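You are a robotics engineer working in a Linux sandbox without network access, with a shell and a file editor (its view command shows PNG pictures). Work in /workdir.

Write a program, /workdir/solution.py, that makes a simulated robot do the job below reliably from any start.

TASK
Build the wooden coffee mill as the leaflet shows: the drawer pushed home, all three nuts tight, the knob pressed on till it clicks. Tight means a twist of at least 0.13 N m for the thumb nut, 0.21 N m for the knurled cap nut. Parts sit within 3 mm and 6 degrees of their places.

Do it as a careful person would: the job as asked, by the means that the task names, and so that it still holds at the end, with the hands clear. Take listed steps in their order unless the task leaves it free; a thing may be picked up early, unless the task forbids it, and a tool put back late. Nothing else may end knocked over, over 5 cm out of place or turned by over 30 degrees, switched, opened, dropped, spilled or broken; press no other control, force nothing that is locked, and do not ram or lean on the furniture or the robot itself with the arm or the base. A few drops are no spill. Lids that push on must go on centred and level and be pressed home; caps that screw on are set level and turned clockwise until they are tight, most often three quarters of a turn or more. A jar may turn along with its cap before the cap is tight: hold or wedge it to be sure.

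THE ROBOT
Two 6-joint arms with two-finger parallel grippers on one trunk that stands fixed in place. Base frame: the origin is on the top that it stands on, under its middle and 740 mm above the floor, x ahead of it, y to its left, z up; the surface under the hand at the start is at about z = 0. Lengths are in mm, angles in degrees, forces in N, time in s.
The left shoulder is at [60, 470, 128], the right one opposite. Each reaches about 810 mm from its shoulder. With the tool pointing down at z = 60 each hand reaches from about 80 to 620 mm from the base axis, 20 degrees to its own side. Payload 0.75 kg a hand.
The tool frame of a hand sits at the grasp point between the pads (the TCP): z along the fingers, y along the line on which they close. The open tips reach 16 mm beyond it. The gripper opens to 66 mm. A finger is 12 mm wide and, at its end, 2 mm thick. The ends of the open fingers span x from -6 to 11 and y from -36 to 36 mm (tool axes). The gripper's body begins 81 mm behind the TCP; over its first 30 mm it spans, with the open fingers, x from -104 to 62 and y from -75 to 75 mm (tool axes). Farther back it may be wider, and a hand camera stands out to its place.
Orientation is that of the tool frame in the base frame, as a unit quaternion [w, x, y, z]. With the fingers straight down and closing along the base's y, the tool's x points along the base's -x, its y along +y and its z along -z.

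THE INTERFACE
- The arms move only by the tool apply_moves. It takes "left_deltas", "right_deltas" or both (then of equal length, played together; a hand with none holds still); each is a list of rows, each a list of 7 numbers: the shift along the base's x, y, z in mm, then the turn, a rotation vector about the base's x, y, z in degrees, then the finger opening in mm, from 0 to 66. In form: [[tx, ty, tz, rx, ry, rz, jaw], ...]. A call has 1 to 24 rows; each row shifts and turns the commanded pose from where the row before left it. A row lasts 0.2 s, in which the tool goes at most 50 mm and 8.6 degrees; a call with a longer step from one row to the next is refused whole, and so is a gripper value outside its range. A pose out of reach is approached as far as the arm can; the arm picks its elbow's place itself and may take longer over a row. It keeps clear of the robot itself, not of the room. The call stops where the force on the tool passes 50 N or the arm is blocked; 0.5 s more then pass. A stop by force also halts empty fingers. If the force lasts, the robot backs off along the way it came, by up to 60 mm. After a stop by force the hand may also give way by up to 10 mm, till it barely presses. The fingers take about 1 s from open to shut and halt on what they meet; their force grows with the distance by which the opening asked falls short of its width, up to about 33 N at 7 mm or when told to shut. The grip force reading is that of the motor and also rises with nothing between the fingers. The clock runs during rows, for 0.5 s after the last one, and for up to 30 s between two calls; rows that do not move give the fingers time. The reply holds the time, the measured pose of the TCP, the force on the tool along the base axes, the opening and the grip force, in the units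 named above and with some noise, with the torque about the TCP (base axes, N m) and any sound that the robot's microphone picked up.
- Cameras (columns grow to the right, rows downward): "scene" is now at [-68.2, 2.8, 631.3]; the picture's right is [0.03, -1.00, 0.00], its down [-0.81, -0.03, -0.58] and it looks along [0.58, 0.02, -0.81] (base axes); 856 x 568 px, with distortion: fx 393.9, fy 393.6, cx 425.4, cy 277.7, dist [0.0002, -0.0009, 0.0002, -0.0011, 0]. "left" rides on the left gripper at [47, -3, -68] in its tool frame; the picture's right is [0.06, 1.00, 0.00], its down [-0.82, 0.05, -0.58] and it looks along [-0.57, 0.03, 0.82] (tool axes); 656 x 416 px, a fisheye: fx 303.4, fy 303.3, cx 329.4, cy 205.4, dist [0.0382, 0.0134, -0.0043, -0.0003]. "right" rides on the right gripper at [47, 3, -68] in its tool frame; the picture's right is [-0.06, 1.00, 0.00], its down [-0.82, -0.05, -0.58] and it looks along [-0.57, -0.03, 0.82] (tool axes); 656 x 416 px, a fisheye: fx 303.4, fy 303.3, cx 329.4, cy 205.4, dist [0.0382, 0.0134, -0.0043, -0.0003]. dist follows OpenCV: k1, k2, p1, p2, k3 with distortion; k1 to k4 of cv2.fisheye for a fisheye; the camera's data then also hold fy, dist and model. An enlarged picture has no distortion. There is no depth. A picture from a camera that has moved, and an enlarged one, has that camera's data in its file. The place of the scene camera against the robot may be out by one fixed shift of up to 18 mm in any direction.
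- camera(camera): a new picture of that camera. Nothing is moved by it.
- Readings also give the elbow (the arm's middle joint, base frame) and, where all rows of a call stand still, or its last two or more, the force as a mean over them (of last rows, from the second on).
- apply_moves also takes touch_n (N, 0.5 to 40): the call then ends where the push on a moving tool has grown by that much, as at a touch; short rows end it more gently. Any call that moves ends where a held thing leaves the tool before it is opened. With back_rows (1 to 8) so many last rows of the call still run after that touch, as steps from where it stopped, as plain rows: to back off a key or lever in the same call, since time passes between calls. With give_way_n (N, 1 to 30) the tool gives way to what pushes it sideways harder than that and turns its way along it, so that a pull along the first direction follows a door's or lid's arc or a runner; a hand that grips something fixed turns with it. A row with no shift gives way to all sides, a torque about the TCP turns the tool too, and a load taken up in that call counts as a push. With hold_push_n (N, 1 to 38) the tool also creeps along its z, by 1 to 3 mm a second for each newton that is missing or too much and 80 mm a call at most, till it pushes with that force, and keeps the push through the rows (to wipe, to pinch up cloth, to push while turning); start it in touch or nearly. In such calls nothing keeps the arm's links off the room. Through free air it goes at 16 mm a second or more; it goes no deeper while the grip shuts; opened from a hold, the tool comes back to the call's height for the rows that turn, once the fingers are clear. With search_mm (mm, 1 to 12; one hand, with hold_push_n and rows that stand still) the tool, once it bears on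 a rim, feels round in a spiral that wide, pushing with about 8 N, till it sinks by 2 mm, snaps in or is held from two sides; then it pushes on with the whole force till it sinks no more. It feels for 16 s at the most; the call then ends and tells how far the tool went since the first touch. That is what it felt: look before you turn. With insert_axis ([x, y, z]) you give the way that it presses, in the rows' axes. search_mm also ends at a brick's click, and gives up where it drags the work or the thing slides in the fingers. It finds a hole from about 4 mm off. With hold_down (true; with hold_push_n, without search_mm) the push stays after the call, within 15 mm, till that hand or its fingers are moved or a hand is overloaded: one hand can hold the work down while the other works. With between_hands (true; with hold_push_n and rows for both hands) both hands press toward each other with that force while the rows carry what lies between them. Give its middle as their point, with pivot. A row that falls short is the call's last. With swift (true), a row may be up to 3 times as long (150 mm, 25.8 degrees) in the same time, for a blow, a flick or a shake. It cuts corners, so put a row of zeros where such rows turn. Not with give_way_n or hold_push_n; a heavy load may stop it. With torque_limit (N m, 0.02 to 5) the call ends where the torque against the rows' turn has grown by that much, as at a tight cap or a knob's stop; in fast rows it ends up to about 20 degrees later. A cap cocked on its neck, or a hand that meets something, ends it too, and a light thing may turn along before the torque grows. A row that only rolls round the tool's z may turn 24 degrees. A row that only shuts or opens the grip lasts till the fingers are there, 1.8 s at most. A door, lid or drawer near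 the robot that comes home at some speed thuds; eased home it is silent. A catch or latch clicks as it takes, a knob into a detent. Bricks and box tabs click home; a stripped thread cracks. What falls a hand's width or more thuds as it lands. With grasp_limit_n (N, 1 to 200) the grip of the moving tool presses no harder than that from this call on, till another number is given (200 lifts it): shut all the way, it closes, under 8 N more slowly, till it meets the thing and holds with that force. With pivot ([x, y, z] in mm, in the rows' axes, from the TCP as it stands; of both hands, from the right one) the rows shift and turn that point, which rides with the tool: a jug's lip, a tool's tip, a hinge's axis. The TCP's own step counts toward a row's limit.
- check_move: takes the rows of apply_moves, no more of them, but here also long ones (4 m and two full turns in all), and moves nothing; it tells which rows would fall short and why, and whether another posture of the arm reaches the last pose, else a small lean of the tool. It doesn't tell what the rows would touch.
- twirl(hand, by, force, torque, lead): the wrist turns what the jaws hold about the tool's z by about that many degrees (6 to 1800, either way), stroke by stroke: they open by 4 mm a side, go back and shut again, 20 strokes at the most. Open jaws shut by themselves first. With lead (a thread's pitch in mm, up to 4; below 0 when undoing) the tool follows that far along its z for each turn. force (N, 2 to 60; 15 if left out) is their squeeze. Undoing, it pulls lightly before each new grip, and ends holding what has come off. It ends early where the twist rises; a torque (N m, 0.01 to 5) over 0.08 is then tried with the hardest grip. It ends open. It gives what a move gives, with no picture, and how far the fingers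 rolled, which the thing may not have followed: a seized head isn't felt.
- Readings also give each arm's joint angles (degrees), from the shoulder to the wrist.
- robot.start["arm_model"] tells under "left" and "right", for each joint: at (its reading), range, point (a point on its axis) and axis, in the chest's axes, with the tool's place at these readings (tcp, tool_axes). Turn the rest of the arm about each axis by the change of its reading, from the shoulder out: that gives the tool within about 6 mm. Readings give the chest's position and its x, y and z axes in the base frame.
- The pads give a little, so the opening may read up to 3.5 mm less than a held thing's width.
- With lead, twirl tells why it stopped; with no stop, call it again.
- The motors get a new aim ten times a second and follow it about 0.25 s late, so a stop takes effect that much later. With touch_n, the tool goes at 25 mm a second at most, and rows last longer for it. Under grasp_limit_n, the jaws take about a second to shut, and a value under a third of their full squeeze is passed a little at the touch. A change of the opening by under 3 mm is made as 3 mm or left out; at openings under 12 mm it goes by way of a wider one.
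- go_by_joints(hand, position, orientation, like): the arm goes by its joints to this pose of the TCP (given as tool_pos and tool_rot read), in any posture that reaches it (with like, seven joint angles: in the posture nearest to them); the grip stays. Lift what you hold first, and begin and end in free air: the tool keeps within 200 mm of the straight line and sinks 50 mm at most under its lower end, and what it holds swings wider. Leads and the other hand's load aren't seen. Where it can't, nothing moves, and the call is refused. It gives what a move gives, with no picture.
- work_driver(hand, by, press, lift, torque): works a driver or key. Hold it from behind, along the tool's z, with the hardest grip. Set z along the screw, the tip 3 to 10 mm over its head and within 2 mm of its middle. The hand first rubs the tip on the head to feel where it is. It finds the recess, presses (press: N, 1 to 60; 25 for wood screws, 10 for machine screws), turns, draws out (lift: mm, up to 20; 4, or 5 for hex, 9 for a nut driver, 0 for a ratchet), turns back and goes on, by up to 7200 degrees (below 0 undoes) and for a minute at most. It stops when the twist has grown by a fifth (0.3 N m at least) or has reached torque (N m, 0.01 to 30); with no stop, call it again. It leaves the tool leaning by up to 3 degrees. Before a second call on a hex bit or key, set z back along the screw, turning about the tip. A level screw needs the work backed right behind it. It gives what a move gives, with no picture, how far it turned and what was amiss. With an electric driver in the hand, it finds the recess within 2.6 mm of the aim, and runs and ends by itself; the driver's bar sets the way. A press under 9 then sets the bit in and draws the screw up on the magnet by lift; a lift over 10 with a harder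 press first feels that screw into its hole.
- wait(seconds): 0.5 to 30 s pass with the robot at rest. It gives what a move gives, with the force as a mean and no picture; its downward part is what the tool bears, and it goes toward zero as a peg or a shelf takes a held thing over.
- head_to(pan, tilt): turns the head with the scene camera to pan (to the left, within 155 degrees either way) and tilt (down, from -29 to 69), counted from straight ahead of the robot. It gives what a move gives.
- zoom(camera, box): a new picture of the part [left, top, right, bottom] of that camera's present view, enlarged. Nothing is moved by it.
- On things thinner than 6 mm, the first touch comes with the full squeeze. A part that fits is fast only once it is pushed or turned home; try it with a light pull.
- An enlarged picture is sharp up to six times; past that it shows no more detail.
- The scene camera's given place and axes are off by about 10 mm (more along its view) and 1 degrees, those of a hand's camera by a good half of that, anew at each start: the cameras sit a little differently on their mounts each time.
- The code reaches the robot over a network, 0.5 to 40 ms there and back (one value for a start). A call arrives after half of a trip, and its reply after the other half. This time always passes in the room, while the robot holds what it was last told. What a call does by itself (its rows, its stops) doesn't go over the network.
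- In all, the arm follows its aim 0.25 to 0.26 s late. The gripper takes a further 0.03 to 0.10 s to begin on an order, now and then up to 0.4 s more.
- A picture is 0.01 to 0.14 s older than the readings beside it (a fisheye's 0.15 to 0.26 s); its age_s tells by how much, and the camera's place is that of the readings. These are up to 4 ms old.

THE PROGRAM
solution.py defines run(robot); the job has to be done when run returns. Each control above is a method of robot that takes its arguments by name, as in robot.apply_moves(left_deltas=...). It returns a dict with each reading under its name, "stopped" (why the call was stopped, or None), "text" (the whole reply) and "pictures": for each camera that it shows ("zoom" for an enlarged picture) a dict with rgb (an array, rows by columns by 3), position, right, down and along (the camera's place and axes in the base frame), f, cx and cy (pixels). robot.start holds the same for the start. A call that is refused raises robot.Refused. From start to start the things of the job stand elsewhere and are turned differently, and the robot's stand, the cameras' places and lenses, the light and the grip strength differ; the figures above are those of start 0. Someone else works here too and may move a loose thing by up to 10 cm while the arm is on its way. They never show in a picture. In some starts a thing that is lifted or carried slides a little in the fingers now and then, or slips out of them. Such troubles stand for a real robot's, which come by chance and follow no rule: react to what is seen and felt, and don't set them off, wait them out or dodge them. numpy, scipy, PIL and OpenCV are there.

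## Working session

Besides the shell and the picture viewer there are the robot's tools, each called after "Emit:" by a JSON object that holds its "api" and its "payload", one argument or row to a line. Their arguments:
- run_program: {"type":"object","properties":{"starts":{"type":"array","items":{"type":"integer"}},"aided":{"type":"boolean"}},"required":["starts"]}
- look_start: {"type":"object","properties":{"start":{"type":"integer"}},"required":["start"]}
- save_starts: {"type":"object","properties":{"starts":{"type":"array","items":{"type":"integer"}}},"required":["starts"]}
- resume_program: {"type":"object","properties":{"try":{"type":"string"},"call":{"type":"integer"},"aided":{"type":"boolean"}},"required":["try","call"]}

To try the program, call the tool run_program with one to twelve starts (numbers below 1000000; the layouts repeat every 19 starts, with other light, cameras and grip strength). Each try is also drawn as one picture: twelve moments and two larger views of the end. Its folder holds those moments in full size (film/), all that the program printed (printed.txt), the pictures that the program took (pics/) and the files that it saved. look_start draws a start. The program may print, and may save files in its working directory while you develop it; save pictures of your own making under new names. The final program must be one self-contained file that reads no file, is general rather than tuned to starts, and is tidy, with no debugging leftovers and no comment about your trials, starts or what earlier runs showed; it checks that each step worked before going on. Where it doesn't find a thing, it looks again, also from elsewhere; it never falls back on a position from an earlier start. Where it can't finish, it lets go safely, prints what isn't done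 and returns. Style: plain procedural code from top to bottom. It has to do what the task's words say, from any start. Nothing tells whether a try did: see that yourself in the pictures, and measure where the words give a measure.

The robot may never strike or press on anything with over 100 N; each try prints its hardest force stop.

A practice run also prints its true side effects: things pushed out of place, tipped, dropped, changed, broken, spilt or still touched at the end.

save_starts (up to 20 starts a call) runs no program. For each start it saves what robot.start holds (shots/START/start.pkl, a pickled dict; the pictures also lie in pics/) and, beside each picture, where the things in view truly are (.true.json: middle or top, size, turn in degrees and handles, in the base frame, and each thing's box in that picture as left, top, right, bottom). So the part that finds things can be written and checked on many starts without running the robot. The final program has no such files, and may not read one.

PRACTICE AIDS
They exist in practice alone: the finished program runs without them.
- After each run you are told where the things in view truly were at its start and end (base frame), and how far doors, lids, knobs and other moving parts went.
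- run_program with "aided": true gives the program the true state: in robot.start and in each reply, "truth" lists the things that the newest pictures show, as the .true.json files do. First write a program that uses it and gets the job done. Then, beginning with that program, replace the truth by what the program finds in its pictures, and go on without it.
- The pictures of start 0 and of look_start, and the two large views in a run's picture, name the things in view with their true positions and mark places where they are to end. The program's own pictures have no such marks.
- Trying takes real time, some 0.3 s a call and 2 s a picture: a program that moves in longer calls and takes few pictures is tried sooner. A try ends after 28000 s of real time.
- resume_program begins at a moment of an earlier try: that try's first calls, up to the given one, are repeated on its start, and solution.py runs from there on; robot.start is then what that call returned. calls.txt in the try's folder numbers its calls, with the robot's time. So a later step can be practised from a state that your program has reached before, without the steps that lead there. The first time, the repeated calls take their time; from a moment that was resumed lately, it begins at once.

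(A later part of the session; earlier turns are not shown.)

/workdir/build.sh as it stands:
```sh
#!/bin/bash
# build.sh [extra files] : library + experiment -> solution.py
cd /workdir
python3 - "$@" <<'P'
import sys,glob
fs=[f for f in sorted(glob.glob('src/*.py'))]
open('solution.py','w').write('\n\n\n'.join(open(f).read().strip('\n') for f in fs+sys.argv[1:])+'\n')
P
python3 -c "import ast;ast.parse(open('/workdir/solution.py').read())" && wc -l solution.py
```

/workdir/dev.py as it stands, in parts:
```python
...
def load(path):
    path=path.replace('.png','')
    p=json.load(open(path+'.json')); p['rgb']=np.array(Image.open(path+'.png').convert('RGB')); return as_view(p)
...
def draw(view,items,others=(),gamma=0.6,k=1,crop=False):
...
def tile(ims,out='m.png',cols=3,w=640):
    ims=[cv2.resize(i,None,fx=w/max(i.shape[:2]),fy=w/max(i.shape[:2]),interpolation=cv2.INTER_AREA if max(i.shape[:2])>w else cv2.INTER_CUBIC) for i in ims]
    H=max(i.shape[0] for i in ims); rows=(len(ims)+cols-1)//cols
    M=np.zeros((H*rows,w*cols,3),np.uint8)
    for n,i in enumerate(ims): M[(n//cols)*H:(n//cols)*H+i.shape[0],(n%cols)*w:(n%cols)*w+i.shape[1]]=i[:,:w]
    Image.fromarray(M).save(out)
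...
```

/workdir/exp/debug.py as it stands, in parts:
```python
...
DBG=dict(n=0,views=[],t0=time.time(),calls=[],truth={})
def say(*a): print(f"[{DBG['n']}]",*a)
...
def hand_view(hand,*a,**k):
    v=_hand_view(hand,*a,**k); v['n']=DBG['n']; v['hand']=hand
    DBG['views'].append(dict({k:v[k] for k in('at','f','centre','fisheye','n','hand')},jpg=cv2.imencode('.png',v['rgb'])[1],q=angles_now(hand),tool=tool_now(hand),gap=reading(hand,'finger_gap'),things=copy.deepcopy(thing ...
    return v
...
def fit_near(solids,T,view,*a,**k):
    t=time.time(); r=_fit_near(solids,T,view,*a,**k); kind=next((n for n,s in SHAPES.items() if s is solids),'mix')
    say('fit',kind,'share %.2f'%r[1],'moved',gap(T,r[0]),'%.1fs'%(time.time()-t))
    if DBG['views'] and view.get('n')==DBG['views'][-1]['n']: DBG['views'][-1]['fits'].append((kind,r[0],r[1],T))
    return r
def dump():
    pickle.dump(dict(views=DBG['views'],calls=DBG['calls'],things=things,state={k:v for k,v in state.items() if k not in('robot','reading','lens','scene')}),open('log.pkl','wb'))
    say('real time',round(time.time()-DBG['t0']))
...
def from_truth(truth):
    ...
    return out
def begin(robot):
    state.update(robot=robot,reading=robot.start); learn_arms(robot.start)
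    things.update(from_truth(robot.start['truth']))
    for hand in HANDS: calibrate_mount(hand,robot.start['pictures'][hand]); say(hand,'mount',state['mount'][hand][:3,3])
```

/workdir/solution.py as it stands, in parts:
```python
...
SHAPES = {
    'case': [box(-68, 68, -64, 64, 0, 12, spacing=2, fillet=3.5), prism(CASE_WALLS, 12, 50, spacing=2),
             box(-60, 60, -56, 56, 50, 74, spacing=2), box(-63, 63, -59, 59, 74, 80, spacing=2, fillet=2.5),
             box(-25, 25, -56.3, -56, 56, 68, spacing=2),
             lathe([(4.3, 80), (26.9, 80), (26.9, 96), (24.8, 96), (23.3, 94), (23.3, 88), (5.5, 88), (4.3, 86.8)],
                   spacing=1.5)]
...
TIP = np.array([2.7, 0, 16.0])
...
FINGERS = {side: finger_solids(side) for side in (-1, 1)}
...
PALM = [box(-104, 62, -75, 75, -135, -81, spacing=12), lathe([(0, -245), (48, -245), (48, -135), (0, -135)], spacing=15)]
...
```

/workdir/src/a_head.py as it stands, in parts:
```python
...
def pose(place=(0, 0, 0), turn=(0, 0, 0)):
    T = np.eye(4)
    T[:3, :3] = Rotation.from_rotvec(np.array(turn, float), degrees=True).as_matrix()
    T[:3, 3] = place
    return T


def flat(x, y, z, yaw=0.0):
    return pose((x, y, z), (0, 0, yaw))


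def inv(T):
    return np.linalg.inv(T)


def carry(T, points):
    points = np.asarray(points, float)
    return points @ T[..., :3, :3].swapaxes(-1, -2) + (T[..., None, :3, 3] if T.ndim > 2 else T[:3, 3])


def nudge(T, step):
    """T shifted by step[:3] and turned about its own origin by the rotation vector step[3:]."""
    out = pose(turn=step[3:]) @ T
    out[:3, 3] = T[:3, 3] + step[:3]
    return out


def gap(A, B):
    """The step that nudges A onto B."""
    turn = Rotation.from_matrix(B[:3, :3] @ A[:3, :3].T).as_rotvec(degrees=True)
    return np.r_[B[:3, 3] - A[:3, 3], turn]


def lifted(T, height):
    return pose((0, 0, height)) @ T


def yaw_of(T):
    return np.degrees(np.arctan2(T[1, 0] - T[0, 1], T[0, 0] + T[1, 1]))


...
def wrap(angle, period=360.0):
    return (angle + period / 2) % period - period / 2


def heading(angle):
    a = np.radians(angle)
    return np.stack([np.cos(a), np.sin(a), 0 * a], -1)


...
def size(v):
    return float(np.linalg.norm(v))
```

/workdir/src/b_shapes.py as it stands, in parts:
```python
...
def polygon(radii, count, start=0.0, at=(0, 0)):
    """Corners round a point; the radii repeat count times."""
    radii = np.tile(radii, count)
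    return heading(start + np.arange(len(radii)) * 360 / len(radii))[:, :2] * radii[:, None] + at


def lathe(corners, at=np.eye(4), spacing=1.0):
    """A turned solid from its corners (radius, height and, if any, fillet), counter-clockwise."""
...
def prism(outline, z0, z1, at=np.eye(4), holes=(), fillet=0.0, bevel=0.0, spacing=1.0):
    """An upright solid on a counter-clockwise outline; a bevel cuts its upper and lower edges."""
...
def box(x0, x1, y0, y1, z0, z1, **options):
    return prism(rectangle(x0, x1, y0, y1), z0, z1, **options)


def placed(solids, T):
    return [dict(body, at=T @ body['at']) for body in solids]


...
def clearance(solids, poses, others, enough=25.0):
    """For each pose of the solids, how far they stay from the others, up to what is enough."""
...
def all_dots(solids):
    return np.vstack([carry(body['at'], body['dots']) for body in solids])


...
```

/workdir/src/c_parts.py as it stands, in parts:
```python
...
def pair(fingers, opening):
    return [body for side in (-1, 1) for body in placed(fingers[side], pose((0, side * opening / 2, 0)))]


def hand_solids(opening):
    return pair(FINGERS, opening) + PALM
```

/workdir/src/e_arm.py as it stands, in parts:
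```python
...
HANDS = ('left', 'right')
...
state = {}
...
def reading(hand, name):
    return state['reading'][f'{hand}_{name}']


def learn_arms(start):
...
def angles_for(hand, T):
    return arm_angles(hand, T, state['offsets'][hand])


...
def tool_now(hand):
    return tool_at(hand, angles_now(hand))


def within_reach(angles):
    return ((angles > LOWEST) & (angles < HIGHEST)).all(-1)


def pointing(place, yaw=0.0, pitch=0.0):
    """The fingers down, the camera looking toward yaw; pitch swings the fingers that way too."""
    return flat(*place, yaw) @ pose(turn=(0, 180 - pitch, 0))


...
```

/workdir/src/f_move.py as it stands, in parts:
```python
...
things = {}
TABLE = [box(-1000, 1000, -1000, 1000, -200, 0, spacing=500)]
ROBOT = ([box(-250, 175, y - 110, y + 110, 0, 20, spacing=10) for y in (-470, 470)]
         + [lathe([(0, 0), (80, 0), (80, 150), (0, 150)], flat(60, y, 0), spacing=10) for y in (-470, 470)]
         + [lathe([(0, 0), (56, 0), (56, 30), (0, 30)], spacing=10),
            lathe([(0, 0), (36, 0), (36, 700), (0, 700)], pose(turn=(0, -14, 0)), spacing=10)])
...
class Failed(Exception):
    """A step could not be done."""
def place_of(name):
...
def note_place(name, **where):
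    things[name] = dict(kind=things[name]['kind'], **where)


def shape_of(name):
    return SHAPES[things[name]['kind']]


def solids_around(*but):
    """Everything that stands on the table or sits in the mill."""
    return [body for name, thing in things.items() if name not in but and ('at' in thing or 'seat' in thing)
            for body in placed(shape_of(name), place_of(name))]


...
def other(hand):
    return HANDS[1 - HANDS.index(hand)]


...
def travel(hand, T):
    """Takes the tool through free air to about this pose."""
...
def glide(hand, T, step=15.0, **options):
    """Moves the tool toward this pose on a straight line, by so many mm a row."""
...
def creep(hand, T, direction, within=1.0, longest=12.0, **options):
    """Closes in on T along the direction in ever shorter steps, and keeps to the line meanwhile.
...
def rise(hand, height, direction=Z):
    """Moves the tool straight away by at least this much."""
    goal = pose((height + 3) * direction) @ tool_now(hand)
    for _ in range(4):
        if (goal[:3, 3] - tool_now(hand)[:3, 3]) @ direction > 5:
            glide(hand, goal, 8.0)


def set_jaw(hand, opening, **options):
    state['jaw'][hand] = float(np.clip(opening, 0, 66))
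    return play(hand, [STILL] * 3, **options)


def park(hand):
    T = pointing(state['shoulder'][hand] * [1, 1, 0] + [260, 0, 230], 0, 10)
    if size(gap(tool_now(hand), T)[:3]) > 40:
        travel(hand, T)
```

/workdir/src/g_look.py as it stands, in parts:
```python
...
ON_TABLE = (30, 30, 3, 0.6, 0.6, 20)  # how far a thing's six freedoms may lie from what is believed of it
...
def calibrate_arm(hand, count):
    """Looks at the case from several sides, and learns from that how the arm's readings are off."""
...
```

View /workdir/m.png

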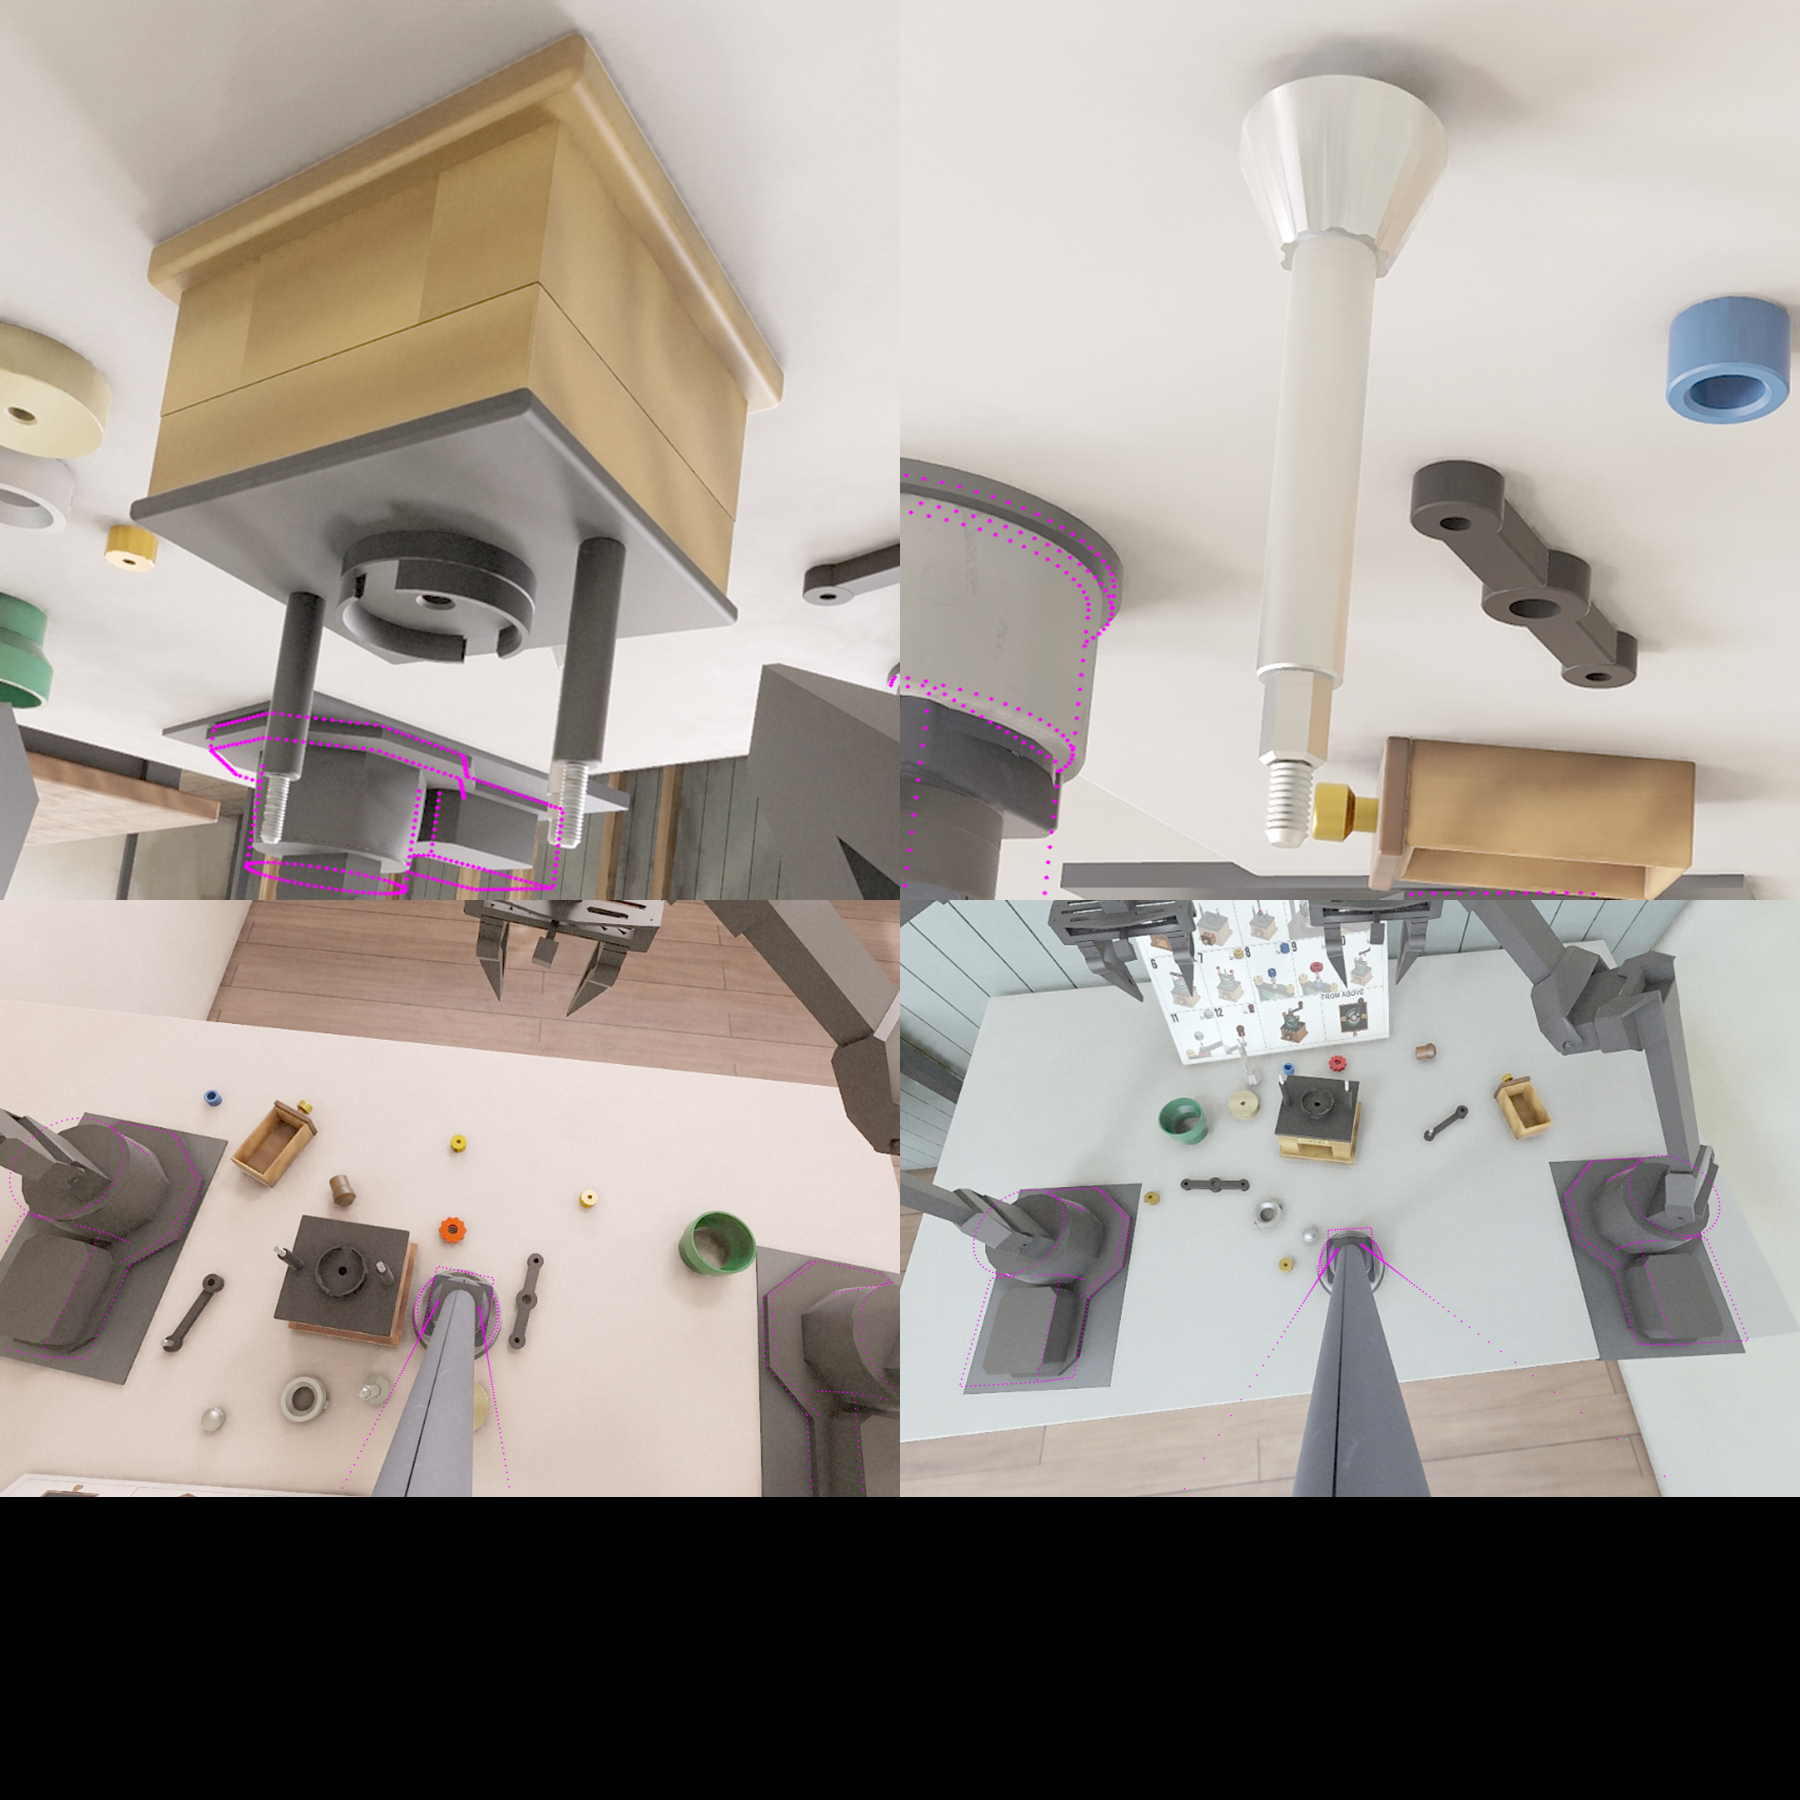

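View /workdir/runs/008_start2/film.png

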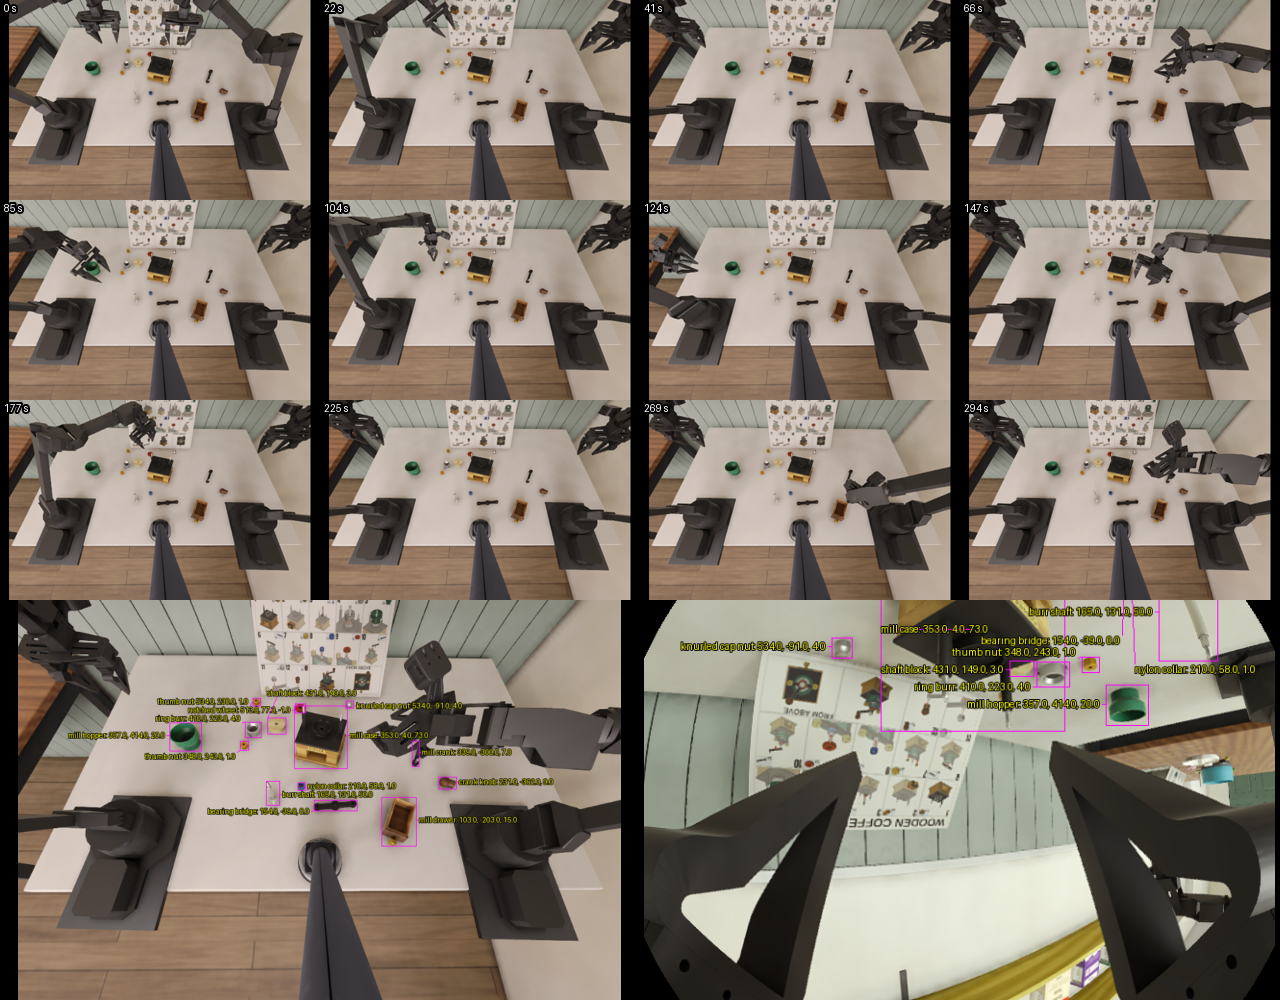

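```bash
cd /workdir && cat > an11.py <<'E'
exec(open('dev.py').read())
o=[]
for s in range(19):
    v=load(f'shots/{s}/pics/000_scene.png'); S=pickle.load(open(f'shots/{s}/start.pkl','rb'))
    c=v['at'][:3,3]
    # flank planes from dark run widths
    g=v['rgb'].astype(float).mean(2)
    print(s,c,S['head pan, tilt'],S['chest position'])
    top=c-[115,0,0]; top[1]=0; d=top-[0,0,0]
    P=[lathe([(0,0),(20,0),(20,size(d)),(0,size(d))],pose((0,0,0),(0,np.degrees(np.arctan2(d[0],d[2])),0)),spacing=4)]
    if s in (0,8,12,15,18,3): o.append(draw(v,[(P,np.eye(4))],k=1,gamma=.5)[250:,250:620])
tile(o,cols=3,w=500)
E
python3 an11.py
```

```text
0 [-68.2   2.8 631.3] [1.8, 54.5] [0.1, -0.0, 128.2]
1 [-76.  -11.8 624.3] [-8.0, 59.0] [0.0, 0.1, 128.1]
2 [-85.9   1.2 615.6] [0.9, 65.3] [0.1, 0.2, 128.0]
3 [-74.3  -5.6 625.4] [-3.7, 58.3] [-0.1, 0.1, 128.1]
4 [-83.3 -10.9 618.1] [-8.1, 63.4] [-0.1, -0.0, 127.9]
5 [-79.9  16.6 621.7] [11.7, 60.8] [0.0, -0.0, 127.9]
6 [-71.4   6.6 628.3] [4.2, 56.4] [-0.0, 0.1, 128.1]
7 [-80.2  11.8 620.7] [8.4, 61.5] [-0.1, 0.1, 128.0]
8 [-93.7  14.6 611.4] [12.5, 68.8] [0.0, -0.0, 128.2]
9 [-75.3  13.9 625.3] [9.3, 58.3] [0.1, -0.1, 127.9]
10 [-73.3  17.  627.7] [11.1, 56.8] [-0.1, -0.0, 128.1]
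11 [-85.2  -9.  616.5] [-6.9, 64.6] [-0.1, -0.1, 128.1]
12 [-92.2  -3.4 611.3] [-2.8, 68.8] [0.1, -0.0, 128.0]
13 [-86.  -41.9 624.6] [-29.5, 58.9] [0.1, -0.1, 127.9]
14 [-91.7  10.5 612.1] [8.7, 68.1] [0.1, 0.0, 127.8]
15 [-87.7 -11.9 615. ] [-9.4, 65.8] [-0.2, -0.1, 128.0]
16 [-71.4  26.7 632. ] [16.8, 54.1] [-0.1, 0.1, 128.0]
17 [-62.6  -8.9 638.2] [-5.2, 50.3] [-0.0, 0.1, 127.7]
18 [-73.5  10.7 626.5] [7.0, 57.5] [-0.1, 0.1, 127.9]
```

View /workdir/m.png

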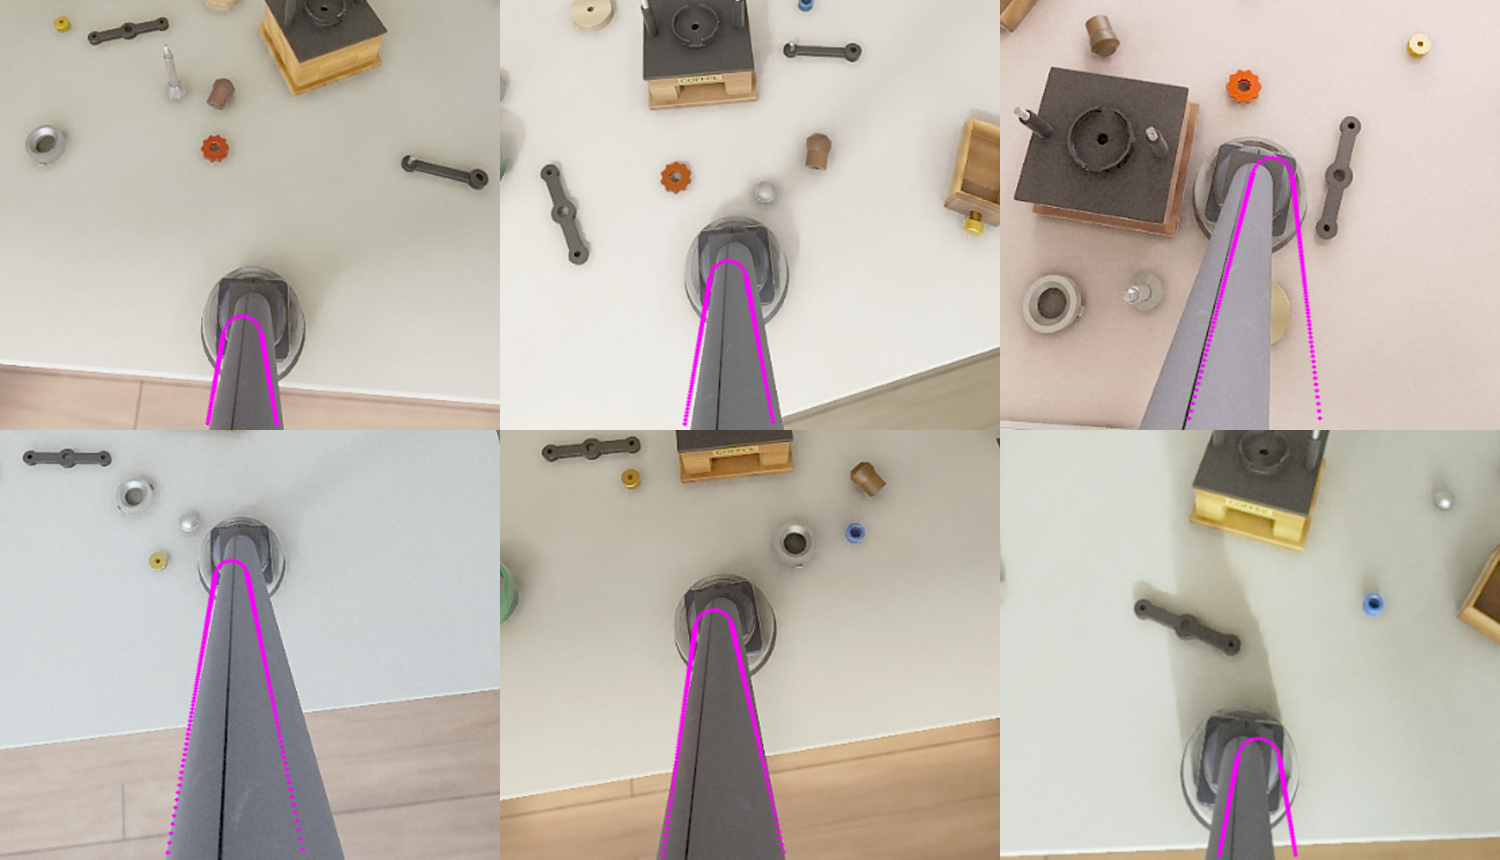

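```bash
cd /workdir && python3 - <<'E'
s=open('src/f_move.py').read()
a=s.index("ROBOT = "); b=s.index("STILL = ")
s=s[:a]+'''ROBOT = [body for y in (-470, 470) for body in (
    prism(polygon([108], 8, 22.5), 0, 24, flat(60, y, 0), spacing=6), box(-140, 0, y - 50, y + 50, 0, 75, spacing=8),
    lathe([(0, 0), (64, 0), (64, 165), (0, 165)], flat(60, y, 0), spacing=8))]
ROBOT += [lathe([(0, 0), (54, 0), (54, 8), (49, 8), (49, 50), (42, 75), (0, 75)], spacing=6),
          lathe([(0, 0), (25, 0), (25, 620), (0, 620)], pose((0, 0, 40), (0, -19, 0)), spacing=8)]
'''+s[b:]
open('src/f_move.py','w').write(s)
E
cat > src/h_plan.py <<'E'
# ---------------------------------------------------------------- choosing grips

ROUND = np.arange(0, 360, 15)
PITCHES = (0, -15, 15, -30, 30, 45)
LYING = (-60, -50, -40, 40, 50, 60)


def grips(width, spots, turns, pitches, cost=0.0, pad=2.0):
    """Tool poses in a part's frame. A spot is x, y, the height of the fingertips' lowest corner, and a yaw."""
    return [(flat(0, 0, 0, turn) @ pointing((x, y, low + 5 * np.abs(heading(pitch)).sum()), yaw, pitch)
             @ pose((-pad, 0, 5 - TIP[2])), width, cost)
            for x, y, low, yaw in spots for turn in turns for pitch in pitches]


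GRIPS = {
    'case': grips(53.8, [(0, 0, 82, yaw) for yaw in (-45, -32, 32, 45)], (0, 180), (0, 15, 30)),
    'drawer': grips(56, [(0, 14, 12, 90), (0, 14, 12, -90)], [0], PITCHES + (-45,))
    + grips(56, [(0, 36, 12, 90), (0, 36, 12, -90)], [0], PITCHES, 1.0),
    'shaft': grips(12, [(0, 0, 72, 0)], ROUND, PITCHES + LYING),
    'ring': grips(45.9, [(0, 0, 9.5, 0)], ROUND, PITCHES),
    'hopper': grips(3.2, [(0, -37.2, 37, 0), (0, 37.2, 37, 0)], ROUND, PITCHES + (-40, 38)),
    'bridge': grips(25.9, [(0, 0, 2, 0)], (0, 180), PITCHES)
    + grips(25.9, [(0, 0, 2, yaw) for yaw in (-30, -15, 15, 30)], (0, 180), PITCHES, 0.5),
    'thumb nut': grips(22.3, [(0, 0, 2.5, 0)], ROUND, PITCHES + LYING, pad=0),
    'collar': grips(20.8, [(0, 0, 2.5, 0)], ROUND, PITCHES + LYING),
    'wheel': grips(35, [(0, 0, 2, 0)], ROUND, PITCHES),
    'crank': grips(11.7, [(22, 0, 2, 0), (22, 0, 2, 180)], [0], PITCHES)
    + grips(21.9, [(0, 0, 2.5, yaw) for yaw in (-40, -20, 20, 40, 140, 160, 200, 220)], [0], PITCHES, 3.0),
    'cap nut': grips(23.5, [(0, 0, 2.5, 0)], ROUND, PITCHES + LYING, pad=0),
    'knob': grips(29.6, [(0, 0, 22, 0)], ROUND, PITCHES + LYING),
}
PERIOD = {'case': 360, 'drawer': 360, 'crank': 360, 'ring': 180, 'bridge': 180, 'shaft': 60}  # the rest are round
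HOVER = 60.0  # how far back from a grip the hand first looks


def wide_for(width):
    return min(66.0, width + 14)


def loose_for(width):
    return min(66.0, width + 8)


def strain(hand, poses):
    """How awkward each pose is for the arm; without limit where it is out of reach."""
    q = angles_for(hand, poses)
    pitch = np.degrees(np.arccos(np.clip(-poses[..., 2, 2], -1, 1)))
    cost = ((np.maximum(48 - q[..., 2], 0) / 12) ** 2 + (pitch / 28) ** 2 + (q[..., 5] / 140) ** 4
            + (np.maximum(30 - q[..., 4], 0) / 10) ** 2)
    return np.where(within_reach(q), cost, np.inf)


def effort(hand, ways, opening, strangers, familiars):
    """The cost of each way, which is a row of tool poses: its strain, and how near it comes to things.

    The hand is meant to come close to the familiars.
    """
    cost = strain(hand, ways).max(1)
    good = np.flatnonzero(np.isfinite(cost))
    if len(good):
        poses = ways[good].reshape(-1, 4, 4)
        _, first, again = np.unique(np.round(poses.reshape(-1, 16), 1) + 0.0, True, True, axis=0)
        room = np.minimum.reduce([clearance(hand_solids(opening), poses[first], strangers, 16.0),
                                  clearance(pair(FINGERS, opening), poses[first], familiars, 4.0) * 4 + 8,
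                                  clearance(PALM, poses[first], familiars, 16.0)])
        room = room[again.ravel()].reshape(len(good), -1).min(1)
        cost[good] += np.where(room > 4, (np.maximum(16 - room, 0) / 5) ** 2, np.inf)
    return cost


def pick_costs(hand, name, at):
    """For each grip, the cost of taking the thing from this place."""
    tools, widths, costs = map(np.array, zip(*GRIPS[things[name]['kind']]))
    tools = at @ tools
    ways = np.stack([tools @ pose(-back * Z) for back in np.linspace(0, HOVER, 4)], 1)
    costs[(np.abs(tools[:, 2, 1]) > 0.1) | (tools[:, 2, 2] > -0.6)] = np.inf
    for width in set(widths):
        which = (widths == width) & np.isfinite(costs)
        costs[which] += effort(hand, ways[which], wide_for(width), solids_around(name) + ROBOT,
                               placed(shape_of(name), at) + TABLE)
    return costs


def turned_ways(name, at):
    return np.array([at @ flat(0, 0, 0, turn) for turn in range(0, 360, PERIOD.get(things[name]['kind'], 15))])


def best_grip(name, at, goals, backs, upright=False):
    """The cheapest way to bring a thing from a place to one of the goals: its cost, hand, grip, width and goal.

    backs are the shifts from the goal through which it comes in.
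    """
    kind = things[name]['kind']
    tools, widths, _ = map(np.array, zip(*GRIPS[kind]))
    mill = [other for other in things if other == 'case' or 'seat' in things[other]]
    familiars = [body for other in mill if other != name for body in placed(shape_of(other), place_of(other))] + TABLE
    plans = [(np.inf,)]
    for hand in HANDS:
        costs = pick_costs(hand, name, at)
        if upright:
            costs[tools[:, 2, 2] > -0.999] = np.inf
        for width in set(widths):
            which = np.flatnonzero((widths == width) & np.isfinite(costs))
            ends = (goals[None] @ tools[which, None]).reshape(-1, 4, 4)
            ways = np.stack([pose(back) @ ends for back in backs], 1)
            total = effort(hand, ways, loose_for(width), solids_around(name, *mill) + ROBOT, familiars)
            total = total.reshape(len(which), len(goals)) + costs[which, None]
            if len(which):
                i, j = np.unravel_index(total.argmin(), total.shape)
                plans.append((total[i, j], hand, tools[which[i]], width, goals[j]))
    return min(plans, key=lambda plan: plan[0])
E
cat > src/i_pick.py <<'E'
# ---------------------------------------------------------------- taking things up and setting them down

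FACETS = {'thumb nut': (0, 10, 20), 'cap nut': (0, 10, 20), 'wheel': (0, 12, 24)}  # yaws at which to seek the knurls
ENOUGH = 0.2  # the share of a thing's edges that must be found


def dots_of(name):
    return carry(place_of(name), all_dots(shape_of(name)))


def see_on_table(hand, name, within):
    """Looks at a thing near where it is believed to be, and corrects that belief."""
    view = hand_view(hand, dots_of(name), within * 0.7)
    at, share = fit_near(shape_of(name), place_of(name), view, within, ON_TABLE, solids_around(name),
                         FACETS.get(things[name]['kind'], (0,)))
    if share < ENOUGH:
        raise Failed(f'the {name} is not where it was')
    note_place(name, at=at)


def see_in_hand(hand, name, view, within=5.0):
    at, share = fit_near(shape_of(name), place_of(name), view, within, (4, 4, 4, 4, 4, 4), solids_around(name))
    if share < ENOUGH:
        raise Failed(f'the {name} does not sit in the fingers as it should')
    note_place(name, held=(hand, inv(tool_now(hand)) @ at))


def alike(name, at, wanted):
    """The thing's pose with that turn about its axis, among those that make no difference, nearest to the wanted."""
    turn = yaw_of(inv(at) @ wanted)
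    period = PERIOD.get(things[name]['kind'])
    return at @ flat(0, 0, 0, turn - wrap(turn, period) if period else turn)


def pick(hand, name, grip, width, squeeze=200):
    planned = place_of(name)

    def aim(back):
        return alike(name, place_of(name), planned) @ grip @ pose(-back * Z)

    park(other(hand))
    state['jaw'][hand] = wide_for(width)
    travel(hand, aim(HOVER))
    see_on_table(hand, name, 20)
    glide(hand, aim(22))
    see_on_table(hand, name, 5)
    creep(hand, aim(0), aim(0)[:3, 2])
    set_jaw(hand, 0, grasp_limit_n=squeeze)
    if not width - 5 < reading(hand, 'finger_gap') < width + 3:
        raise Failed(f'the fingers did not shut on the {name}')
    note_place(name, held=(hand, inv(tool_now(hand)) @ place_of(name)))
    rise(hand, 25)
    see_in_hand(hand, name, hand_view(hand, dots_of(name), 6))


def let_go(hand, name, width, **where):
    set_jaw(hand, loose_for(width))
    note_place(name, **where)


def tool_for(name, at):
    """The pose of the tool that has the held thing at this place."""
    return at @ inv(things[name]['held'][1])


def set_down(hand, name, width, at):
    travel(hand, lifted(tool_for(name, at), 25))
    creep(hand, tool_for(name, lifted(at, 4)), -Z)
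    creep(hand, tool_for(name, lifted(at, -4)), -Z, touch_n=4)
    now = place_of(name)
    let_go(hand, name, width, at=nudge(at, gap(at, now) * [1, 1, 0, 0, 0, 1]))
    rise(hand, 40)
E
cat > exp/e8.py <<'E'
def run(robot):
  try:
    begin(robot)
    for hand in HANDS: park(hand)
    for hand in HANDS:
        calibrate_arm(hand,6); say(hand,state['offsets'],place_of('case')[:3,3],yaw_of(place_of('case')))
    checkpoint()
    at=place_of('case'); goal=flat(300,-10,0,-60)
    cost,hand,grip,width,goal=best_grip('case',at,goal[None],[0*Z,25*Z]); say(cost,hand,grip)
    pick(hand,'case',grip,width); say('held',gap(inv(grip),things['case']['held'][1]),reading(hand,'finger_gap'),reading(hand,'mean force'))
    set_down(hand,'case',width,goal)
    see_on_table(hand,'case',15)
    say(place_of('case'))
  finally: dump()
E
cat >> exp/debug.py <<'E'
def checkpoint(tag=''):
    pickle.dump(dict(things=things,state={k:v for k,v in state.items() if k not in('robot','reading')}),open(f'cp{DBG["n"]}.pkl','wb')); say('CHECKPOINT',tag,round(state['reading']['clock'],1))
def restore(robot,run,n):
    import glob
    d=pickle.load(open(glob.glob(f'/workdir/runs/{run:03d}_*/cp{n}.pkl')[0],'rb')); things.update(d['things']); state.update(d['state'],robot=robot,reading=robot.start); DBG['n']=n
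_play=play
def play(hand,rows,**k):
    a=tool_now(hand); r=_play(hand,rows,**k)
    if DBG.get('verbose',True): say('  move',hand,len(rows),'cmd',np.sum(rows,0)[:3],'got',gap(a,tool_now(hand))[:3],'at',tool_now(hand)[:3,3],'F',np.array(reading(hand,'ft_force')),'gap',reading(hand,'finger_gap'),k or '')
    return r
E
./build.sh exp/debug.py exp/e8.py
cat > sim.py <<'E'
exec(open('/workdir/dev.py').read())
import copy
_d=open('/workdir/exp/debug.py').read()
exec(_d[_d.index('TRUE='):_d.index('def begin')])
def setup(s):
    S=pickle.load(open(f'/workdir/shots/{s}/start.pkl','rb')); things.clear(); state.clear(); state['reading']=S; learn_arms(S)
    T=json.load(open(f'/workdir/shots/{s}/pics/000_scene.true.json'))['things']
    for h in HANDS:
        for t in json.load(open(f'/workdir/shots/{s}/pics/000_{h}.true.json'))['things']:
            if not any(u['centre']==t['centre'] for u in T): T.append(t)
    things.update(from_truth(T)); return S
E
python3 - <<'E'
exec(open('/workdir/sim.py').read())
setup(2); t=time.time()
print(best_grip('case',place_of('case'),flat(300,-10,0,-60)[None],[0*Z,25*Z]),time.time()-t)
print(clearance(SHAPES['case'],flat(300,-10,0,-60)[None],solids_around('case'),60.))
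for n in things:
    if things[n]['kind'] in GRIPS:
        t=time.time(); print(n,[round(pick_costs(h,n,place_of(n)).min(),1) for h in HANDS],round(time.time()-t,1))
E
```

```text
1156 solution.py
(np.float64(3.306393626812126), 'right', array([[ 0.73, -0.53, -0.42,  3.2 ],
       [-0.46, -0.85,  0.26, -2.  ],
       [-0.5 ,  0.  , -0.87, 99.36],
       [ 0.  ,  0.  ,  0.  ,  1.  ]]), np.float64(53.8), array([[  0.5 ,   0.87,   0.  , 300.  ],
       [ -0.87,   0.5 ,  -0.  , -10.  ],
       [ -0.  ,   0.  ,   1.  ,   0.  ],
       [  0.  ,   0.  ,   0.  ,   1.  ]])) 0.026437997817993164
[24.51]
case [np.float64(2.1), np.float64(2.1)] 0.0
shaft [np.float64(0.0), np.float64(1.1)] 0.1
ring [np.float64(0.0), np.float64(inf)] 0.1
hopper [np.float64(0.0), np.float64(inf)] 0.2
bridge [np.float64(0.0), np.float64(0.0)] 0.0
collar [np.float64(0.0), np.float64(0.4)] 0.2
wheel [np.float64(0.8), np.float64(inf)] 0.0
crank [np.float64(inf), np.float64(0.2)] 0.0
drawer [np.float64(inf), np.float64(0.1)] 0.0
thumb nut 1 [np.float64(0.0), np.float64(inf)] 0.1
thumb nut 2 [np.float64(0.0), np.float64(inf)] 0.1
cap nut [np.float64(inf), np.float64(1.0)] 0.1
knob [np.float64(inf), np.float64(0.6)] 0.0
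```

Emit:
{"api": "run_program", "payload": {
  "starts": [2],
  "aided": true
}}

```text
start 2: the program crashed; ended at 86 s after 46 calls; force stops 0; side effects: mill case is still touched; picture: runs/009_start2/film.png
truly, at the start (base frame, mm): mill case middle [353.0, 4.0, 73.0], turned -104.0 degrees; burr shaft middle [165.0, 131.0, 50.0], turned -166.0 degrees; ring burr middle [410.0, 223.0, 4.0], turned 71.0 degrees; mill hopper middle [357.0, 414.0, 20.0], turned 90.0 degrees; bearing bridge middle [154.0, -39.0, 0.0], turned 97.0 degrees; nylon collar middle [210.0, 58.0, 1.0], turned -100.0 degrees; notched wheel middle [513.0, 77.0, -1.0], turned -146.0 degrees; mill crank middle [339.0, -300.0, 7.0], turned 158.0 degrees; mill drawer middle [103.0, -203.0, 15.0], turned -112.0 degrees; thumb nut middle [534.0, 230.0, 1.0], turned 40.0 degrees; thumb nut middle [348.0, 243.0, 1.0], turned -163.0 degrees; knurled cap nut middle [534.0, -91.0, 4.0], turned -149.0 degrees; crank knob middle [231.0, -362.0, 9.0], turned -105.0 degrees; shaft block middle [431.0, 149.0, 3.0], turned -88.0 degrees; leaflet middle [671.0, 9.0, 127.0], turned -89.0 degrees
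truly, at the end (base frame, mm): mill case middle [354.0, 3.0, 89.0], turned -104.0 degrees; burr shaft middle [165.0, 131.0, 50.0], turned -166.0 degrees; ring burr middle [410.0, 223.0, 4.0], turned 71.0 degrees; mill hopper middle [357.0, 414.0, 20.0], turned 90.0 degrees; bearing bridge middle [154.0, -39.0, 0.0], turned 97.0 degrees; nylon collar middle [210.0, 58.0, 1.0], turned -100.0 degrees; notched wheel middle [513.0, 77.0, -1.0], turned -146.0 degrees; mill crank middle [339.0, -300.0, 7.0], turned 158.0 degrees; mill drawer middle [103.0, -203.0, 15.0], turned -112.0 degrees; thumb nut middle [534.0, 230.0, 1.0], turned 40.0 degrees; thumb nut middle [348.0, 243.0, 1.0], turned -163.0 degrees; knurled cap nut middle [534.0, -91.0, 4.0], turned -149.0 degrees; crank knob middle [231.0, -362.0, 9.0], turned -105.0 degrees; shaft block middle [431.0, 149.0, 3.0], turned -88.0 degrees; leaflet middle [671.0, 9.0, 127.0], turned -89.0 degrees
ove right 12 cmd [  65.5  -319.04   26.91] got [  57.74 -308.22   22.9 ] at [ 314.69 -469.94  227.33] F [ 0.6  0.6 -5.9] gap 66.0 
[33]   move left 17 cmd [  27.9  -438.79  -79.24] got [  27.73 -434.21  -81.27] at [344.81  39.93 147.54] F [-7.5  8.6 -1.5] gap 66.0 
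[34] fit case share 0.47 moved [ 0.17 -0.09  0.22  0.38 -0.22  0.08] 0.3s
[35]   move left 4 cmd [  2.57 -22.39 -28.79] got [  1.36 -22.37 -28.53] at [346.17  17.55 119.  ] F [-5.7  9.3 -0.2] gap 66.0 
[36] fit case share 0.40 moved [-0.3  -0.5  -0.08  0.1   0.06 -0.28] 0.2s
[37]   move left 5 cmd [  2.98  -5.89 -10.06] got [  3.7   -4.21 -10.31] at [349.87  13.35 108.69] F [-5.9  9.9 -0.3] gap 66.0 
[38]   move left 5 cmd [ 0.42 -4.9  -5.73] got [ 0.51 -4.7  -4.8 ] at [350.37   8.65 103.89] F [-6.2 10.4 -0.1] gap 66.0 
[39]   move left 5 cmd [ 0.26 -1.26 -2.89] got [ 0.49 -2.02 -1.89] at [350.86   6.63 101.99] F [-6.7 10.1 -0.6] gap 66.0 
[40]   move left 4 cmd [ 0.02 -0.05 -2.47] got [ 0.14 -1.59 -1.28] at [351.     5.05 100.71] F [-3.7  5.1  1.6] gap 66.0 
[41]   move left 3 cmd [0. 0. 0.] got [ 0.01  0.29 -0.6 ] at [351.01   5.34 100.12] F [-7.1  9.9  1.2] gap 52.1 {'grasp_limit_n': 200}
[42]   move left 5 cmd [ 0.37 -0.03 27.94] got [-3.68  3.67  4.54] at [347.33   9.01 104.66] F [ -3.8   5.5 -12.9] gap 52.1 
[43]   move left 5 cmd [ 3.77 -3.83 23.34] got [ 3.94 -5.02  9.96] at [351.28   3.99 114.62] F [  2.2  -3.8 -16.6] gap 52.1 
[44]   move left 3 cmd [-0.23  1.27 13.44] got [ 0.5  -0.49  1.71] at [351.77   3.5  116.33] F [ 14.9 -22.2 -16.8] gap 52.1 
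[45]   move left 3 cmd [-0.73  1.77 11.74] got [-0.09  0.98 -0.39] at [351.69   4.49 115.94] F [ 21.9 -31.7 -21.4] gap 52.1 
[46] fit case share 0.42 moved [ 0.74 -1.72  0.27 -1.6  -0.84  0.18] 0.2s
[46] real time 100
Traceback (most recent call last):
  File "solution.py", line 1152, in run
    pick(hand,'case',grip,width); say('held',gap(inv(grip),things['case']['held'][1]),reading(hand,'finger_gap'),reading(hand,'mean force'))
                                                                                                                 ~~~~~~~^^^^^^^^^^^^^^^^^^^
  File "solution.py", line 520, in reading
    return state['reading'][f'{hand}_{name}']
           ~~~~~~~~~~~~~~~~^^^^^^^^^^^^^^^^^^
KeyError: 'left_mean force'
```

```bash
cd /workdir && grep -n CHECK runs/009_start2/printed.txt; ls runs/009_start2; sed -n 28,36p runs/009_start2/calls.txt | cut -c1-200; python3 - <<'E'
import pickle
L=pickle.load(open('/workdir/runs/009_start2/log.pkl','rb'))
print(L['calls'][40][3].keys())
E
python3 - <<'E'
s=open('/workdir/src/i_pick.py').read()
s=s.replace("def pick(hand, name, grip, width, squeeze=200):","def grasp(hand, name, grip, width):").replace("set_jaw(hand, 0, grasp_limit_n=squeeze)","set_jaw(hand, 0)")
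s=s.replace("""place_of(name)))
    rise(hand, 25)""","""place_of(name)))


def pick(hand, name, grip, width):
    grasp(hand, name, grip, width)
    rise(hand, 25)""")
s+='''

def slide_case(hand, grip, width, goal):
    """The case is too heavy to carry, so it is slid over the table."""
    grasp(hand, 'case', grip, width)
    level, lead = np.array([1, 1, 0, 0, 0, 1]), np.zeros(6)
    for _ in range(20):
        start = tool_now(hand)
        step = gap(start, tool_for('case', goal)) * level
        if size(step[:3]) < 4 and abs(step[5]) < 3 or size(lead[:3]) > 70:
            break
        step /= max(1, size(step[:3]) / 25, abs(step[5]) / 15)
        glide(hand, nudge(start, step), 5.0)
        lead += step - gap(start, tool_now(hand)) * level
    glide(hand, nudge(tool_now(hand), -0.8 * lead))
    at = place_of('case')
    let_go(hand, 'case', width, at=flat(*at[:2, 3], 0, yaw_of(at)))
    rise(hand, HOVER, -tool_now(hand)[:3, 2])
    see_on_table(hand, 'case', 15)
'''
open('/workdir/src/i_pick.py','w').write(s)
E
cat > exp/e8.py <<'E'
def run(robot):
  try:
    restore(robot,9,32)
    at=place_of('case'); goal=flat(295,-15,0,-62)
    cost,hand,grip,width,goal=best_grip('case',at,goal[None],[0*Z,25*Z]); say(cost,hand,grip)
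    slide_case(hand,grip,width,goal)
    say(place_of('case'))
  finally: dump()
E
./build.sh exp/debug.py exp/e8.py
```

```text
32:[31] CHECKPOINT  63.7
calls.txt
cp31.pkl
film
film.png
log.pkl
pics
printed.txt
solution.py
28 59.5 s apply_moves
29 59.5 s zoom
30 63.7 s apply_moves
31 63.8 s zoom
32 67.0 s apply_moves
33 71.0 s apply_moves
34 71.0 s zoom
35 72.6 s apply_moves
36 72.6 s camera
dict_keys(['stopped', 'clock', 'left_tool_pos', 'left_tool_rot', 'left_ft_force', 'left_mean force', 'left_ft_torque', 'left_finger_gap', 'left_grip_force', 'left_joint angles', 'left_elbow', 'right_tool_pos', 'right_tool_rot', 'right_ft_force', 'right_mean force', 'right_ft_torque', 'right_finger_gap', 'right_grip_force', 'right_joint angles', 'right_elbow', "left joints allow a turn about the tool's z of", 'chest position', 'chest axes', 'head pan, tilt'])
1173 solution.py
```

```bash
cd /workdir && sed -i 's/restore(robot,9,32)/restore(robot,9,31)/' exp/e8.py && ./build.sh exp/debug.py exp/e8.py
```

```text
1173 solution.py
```

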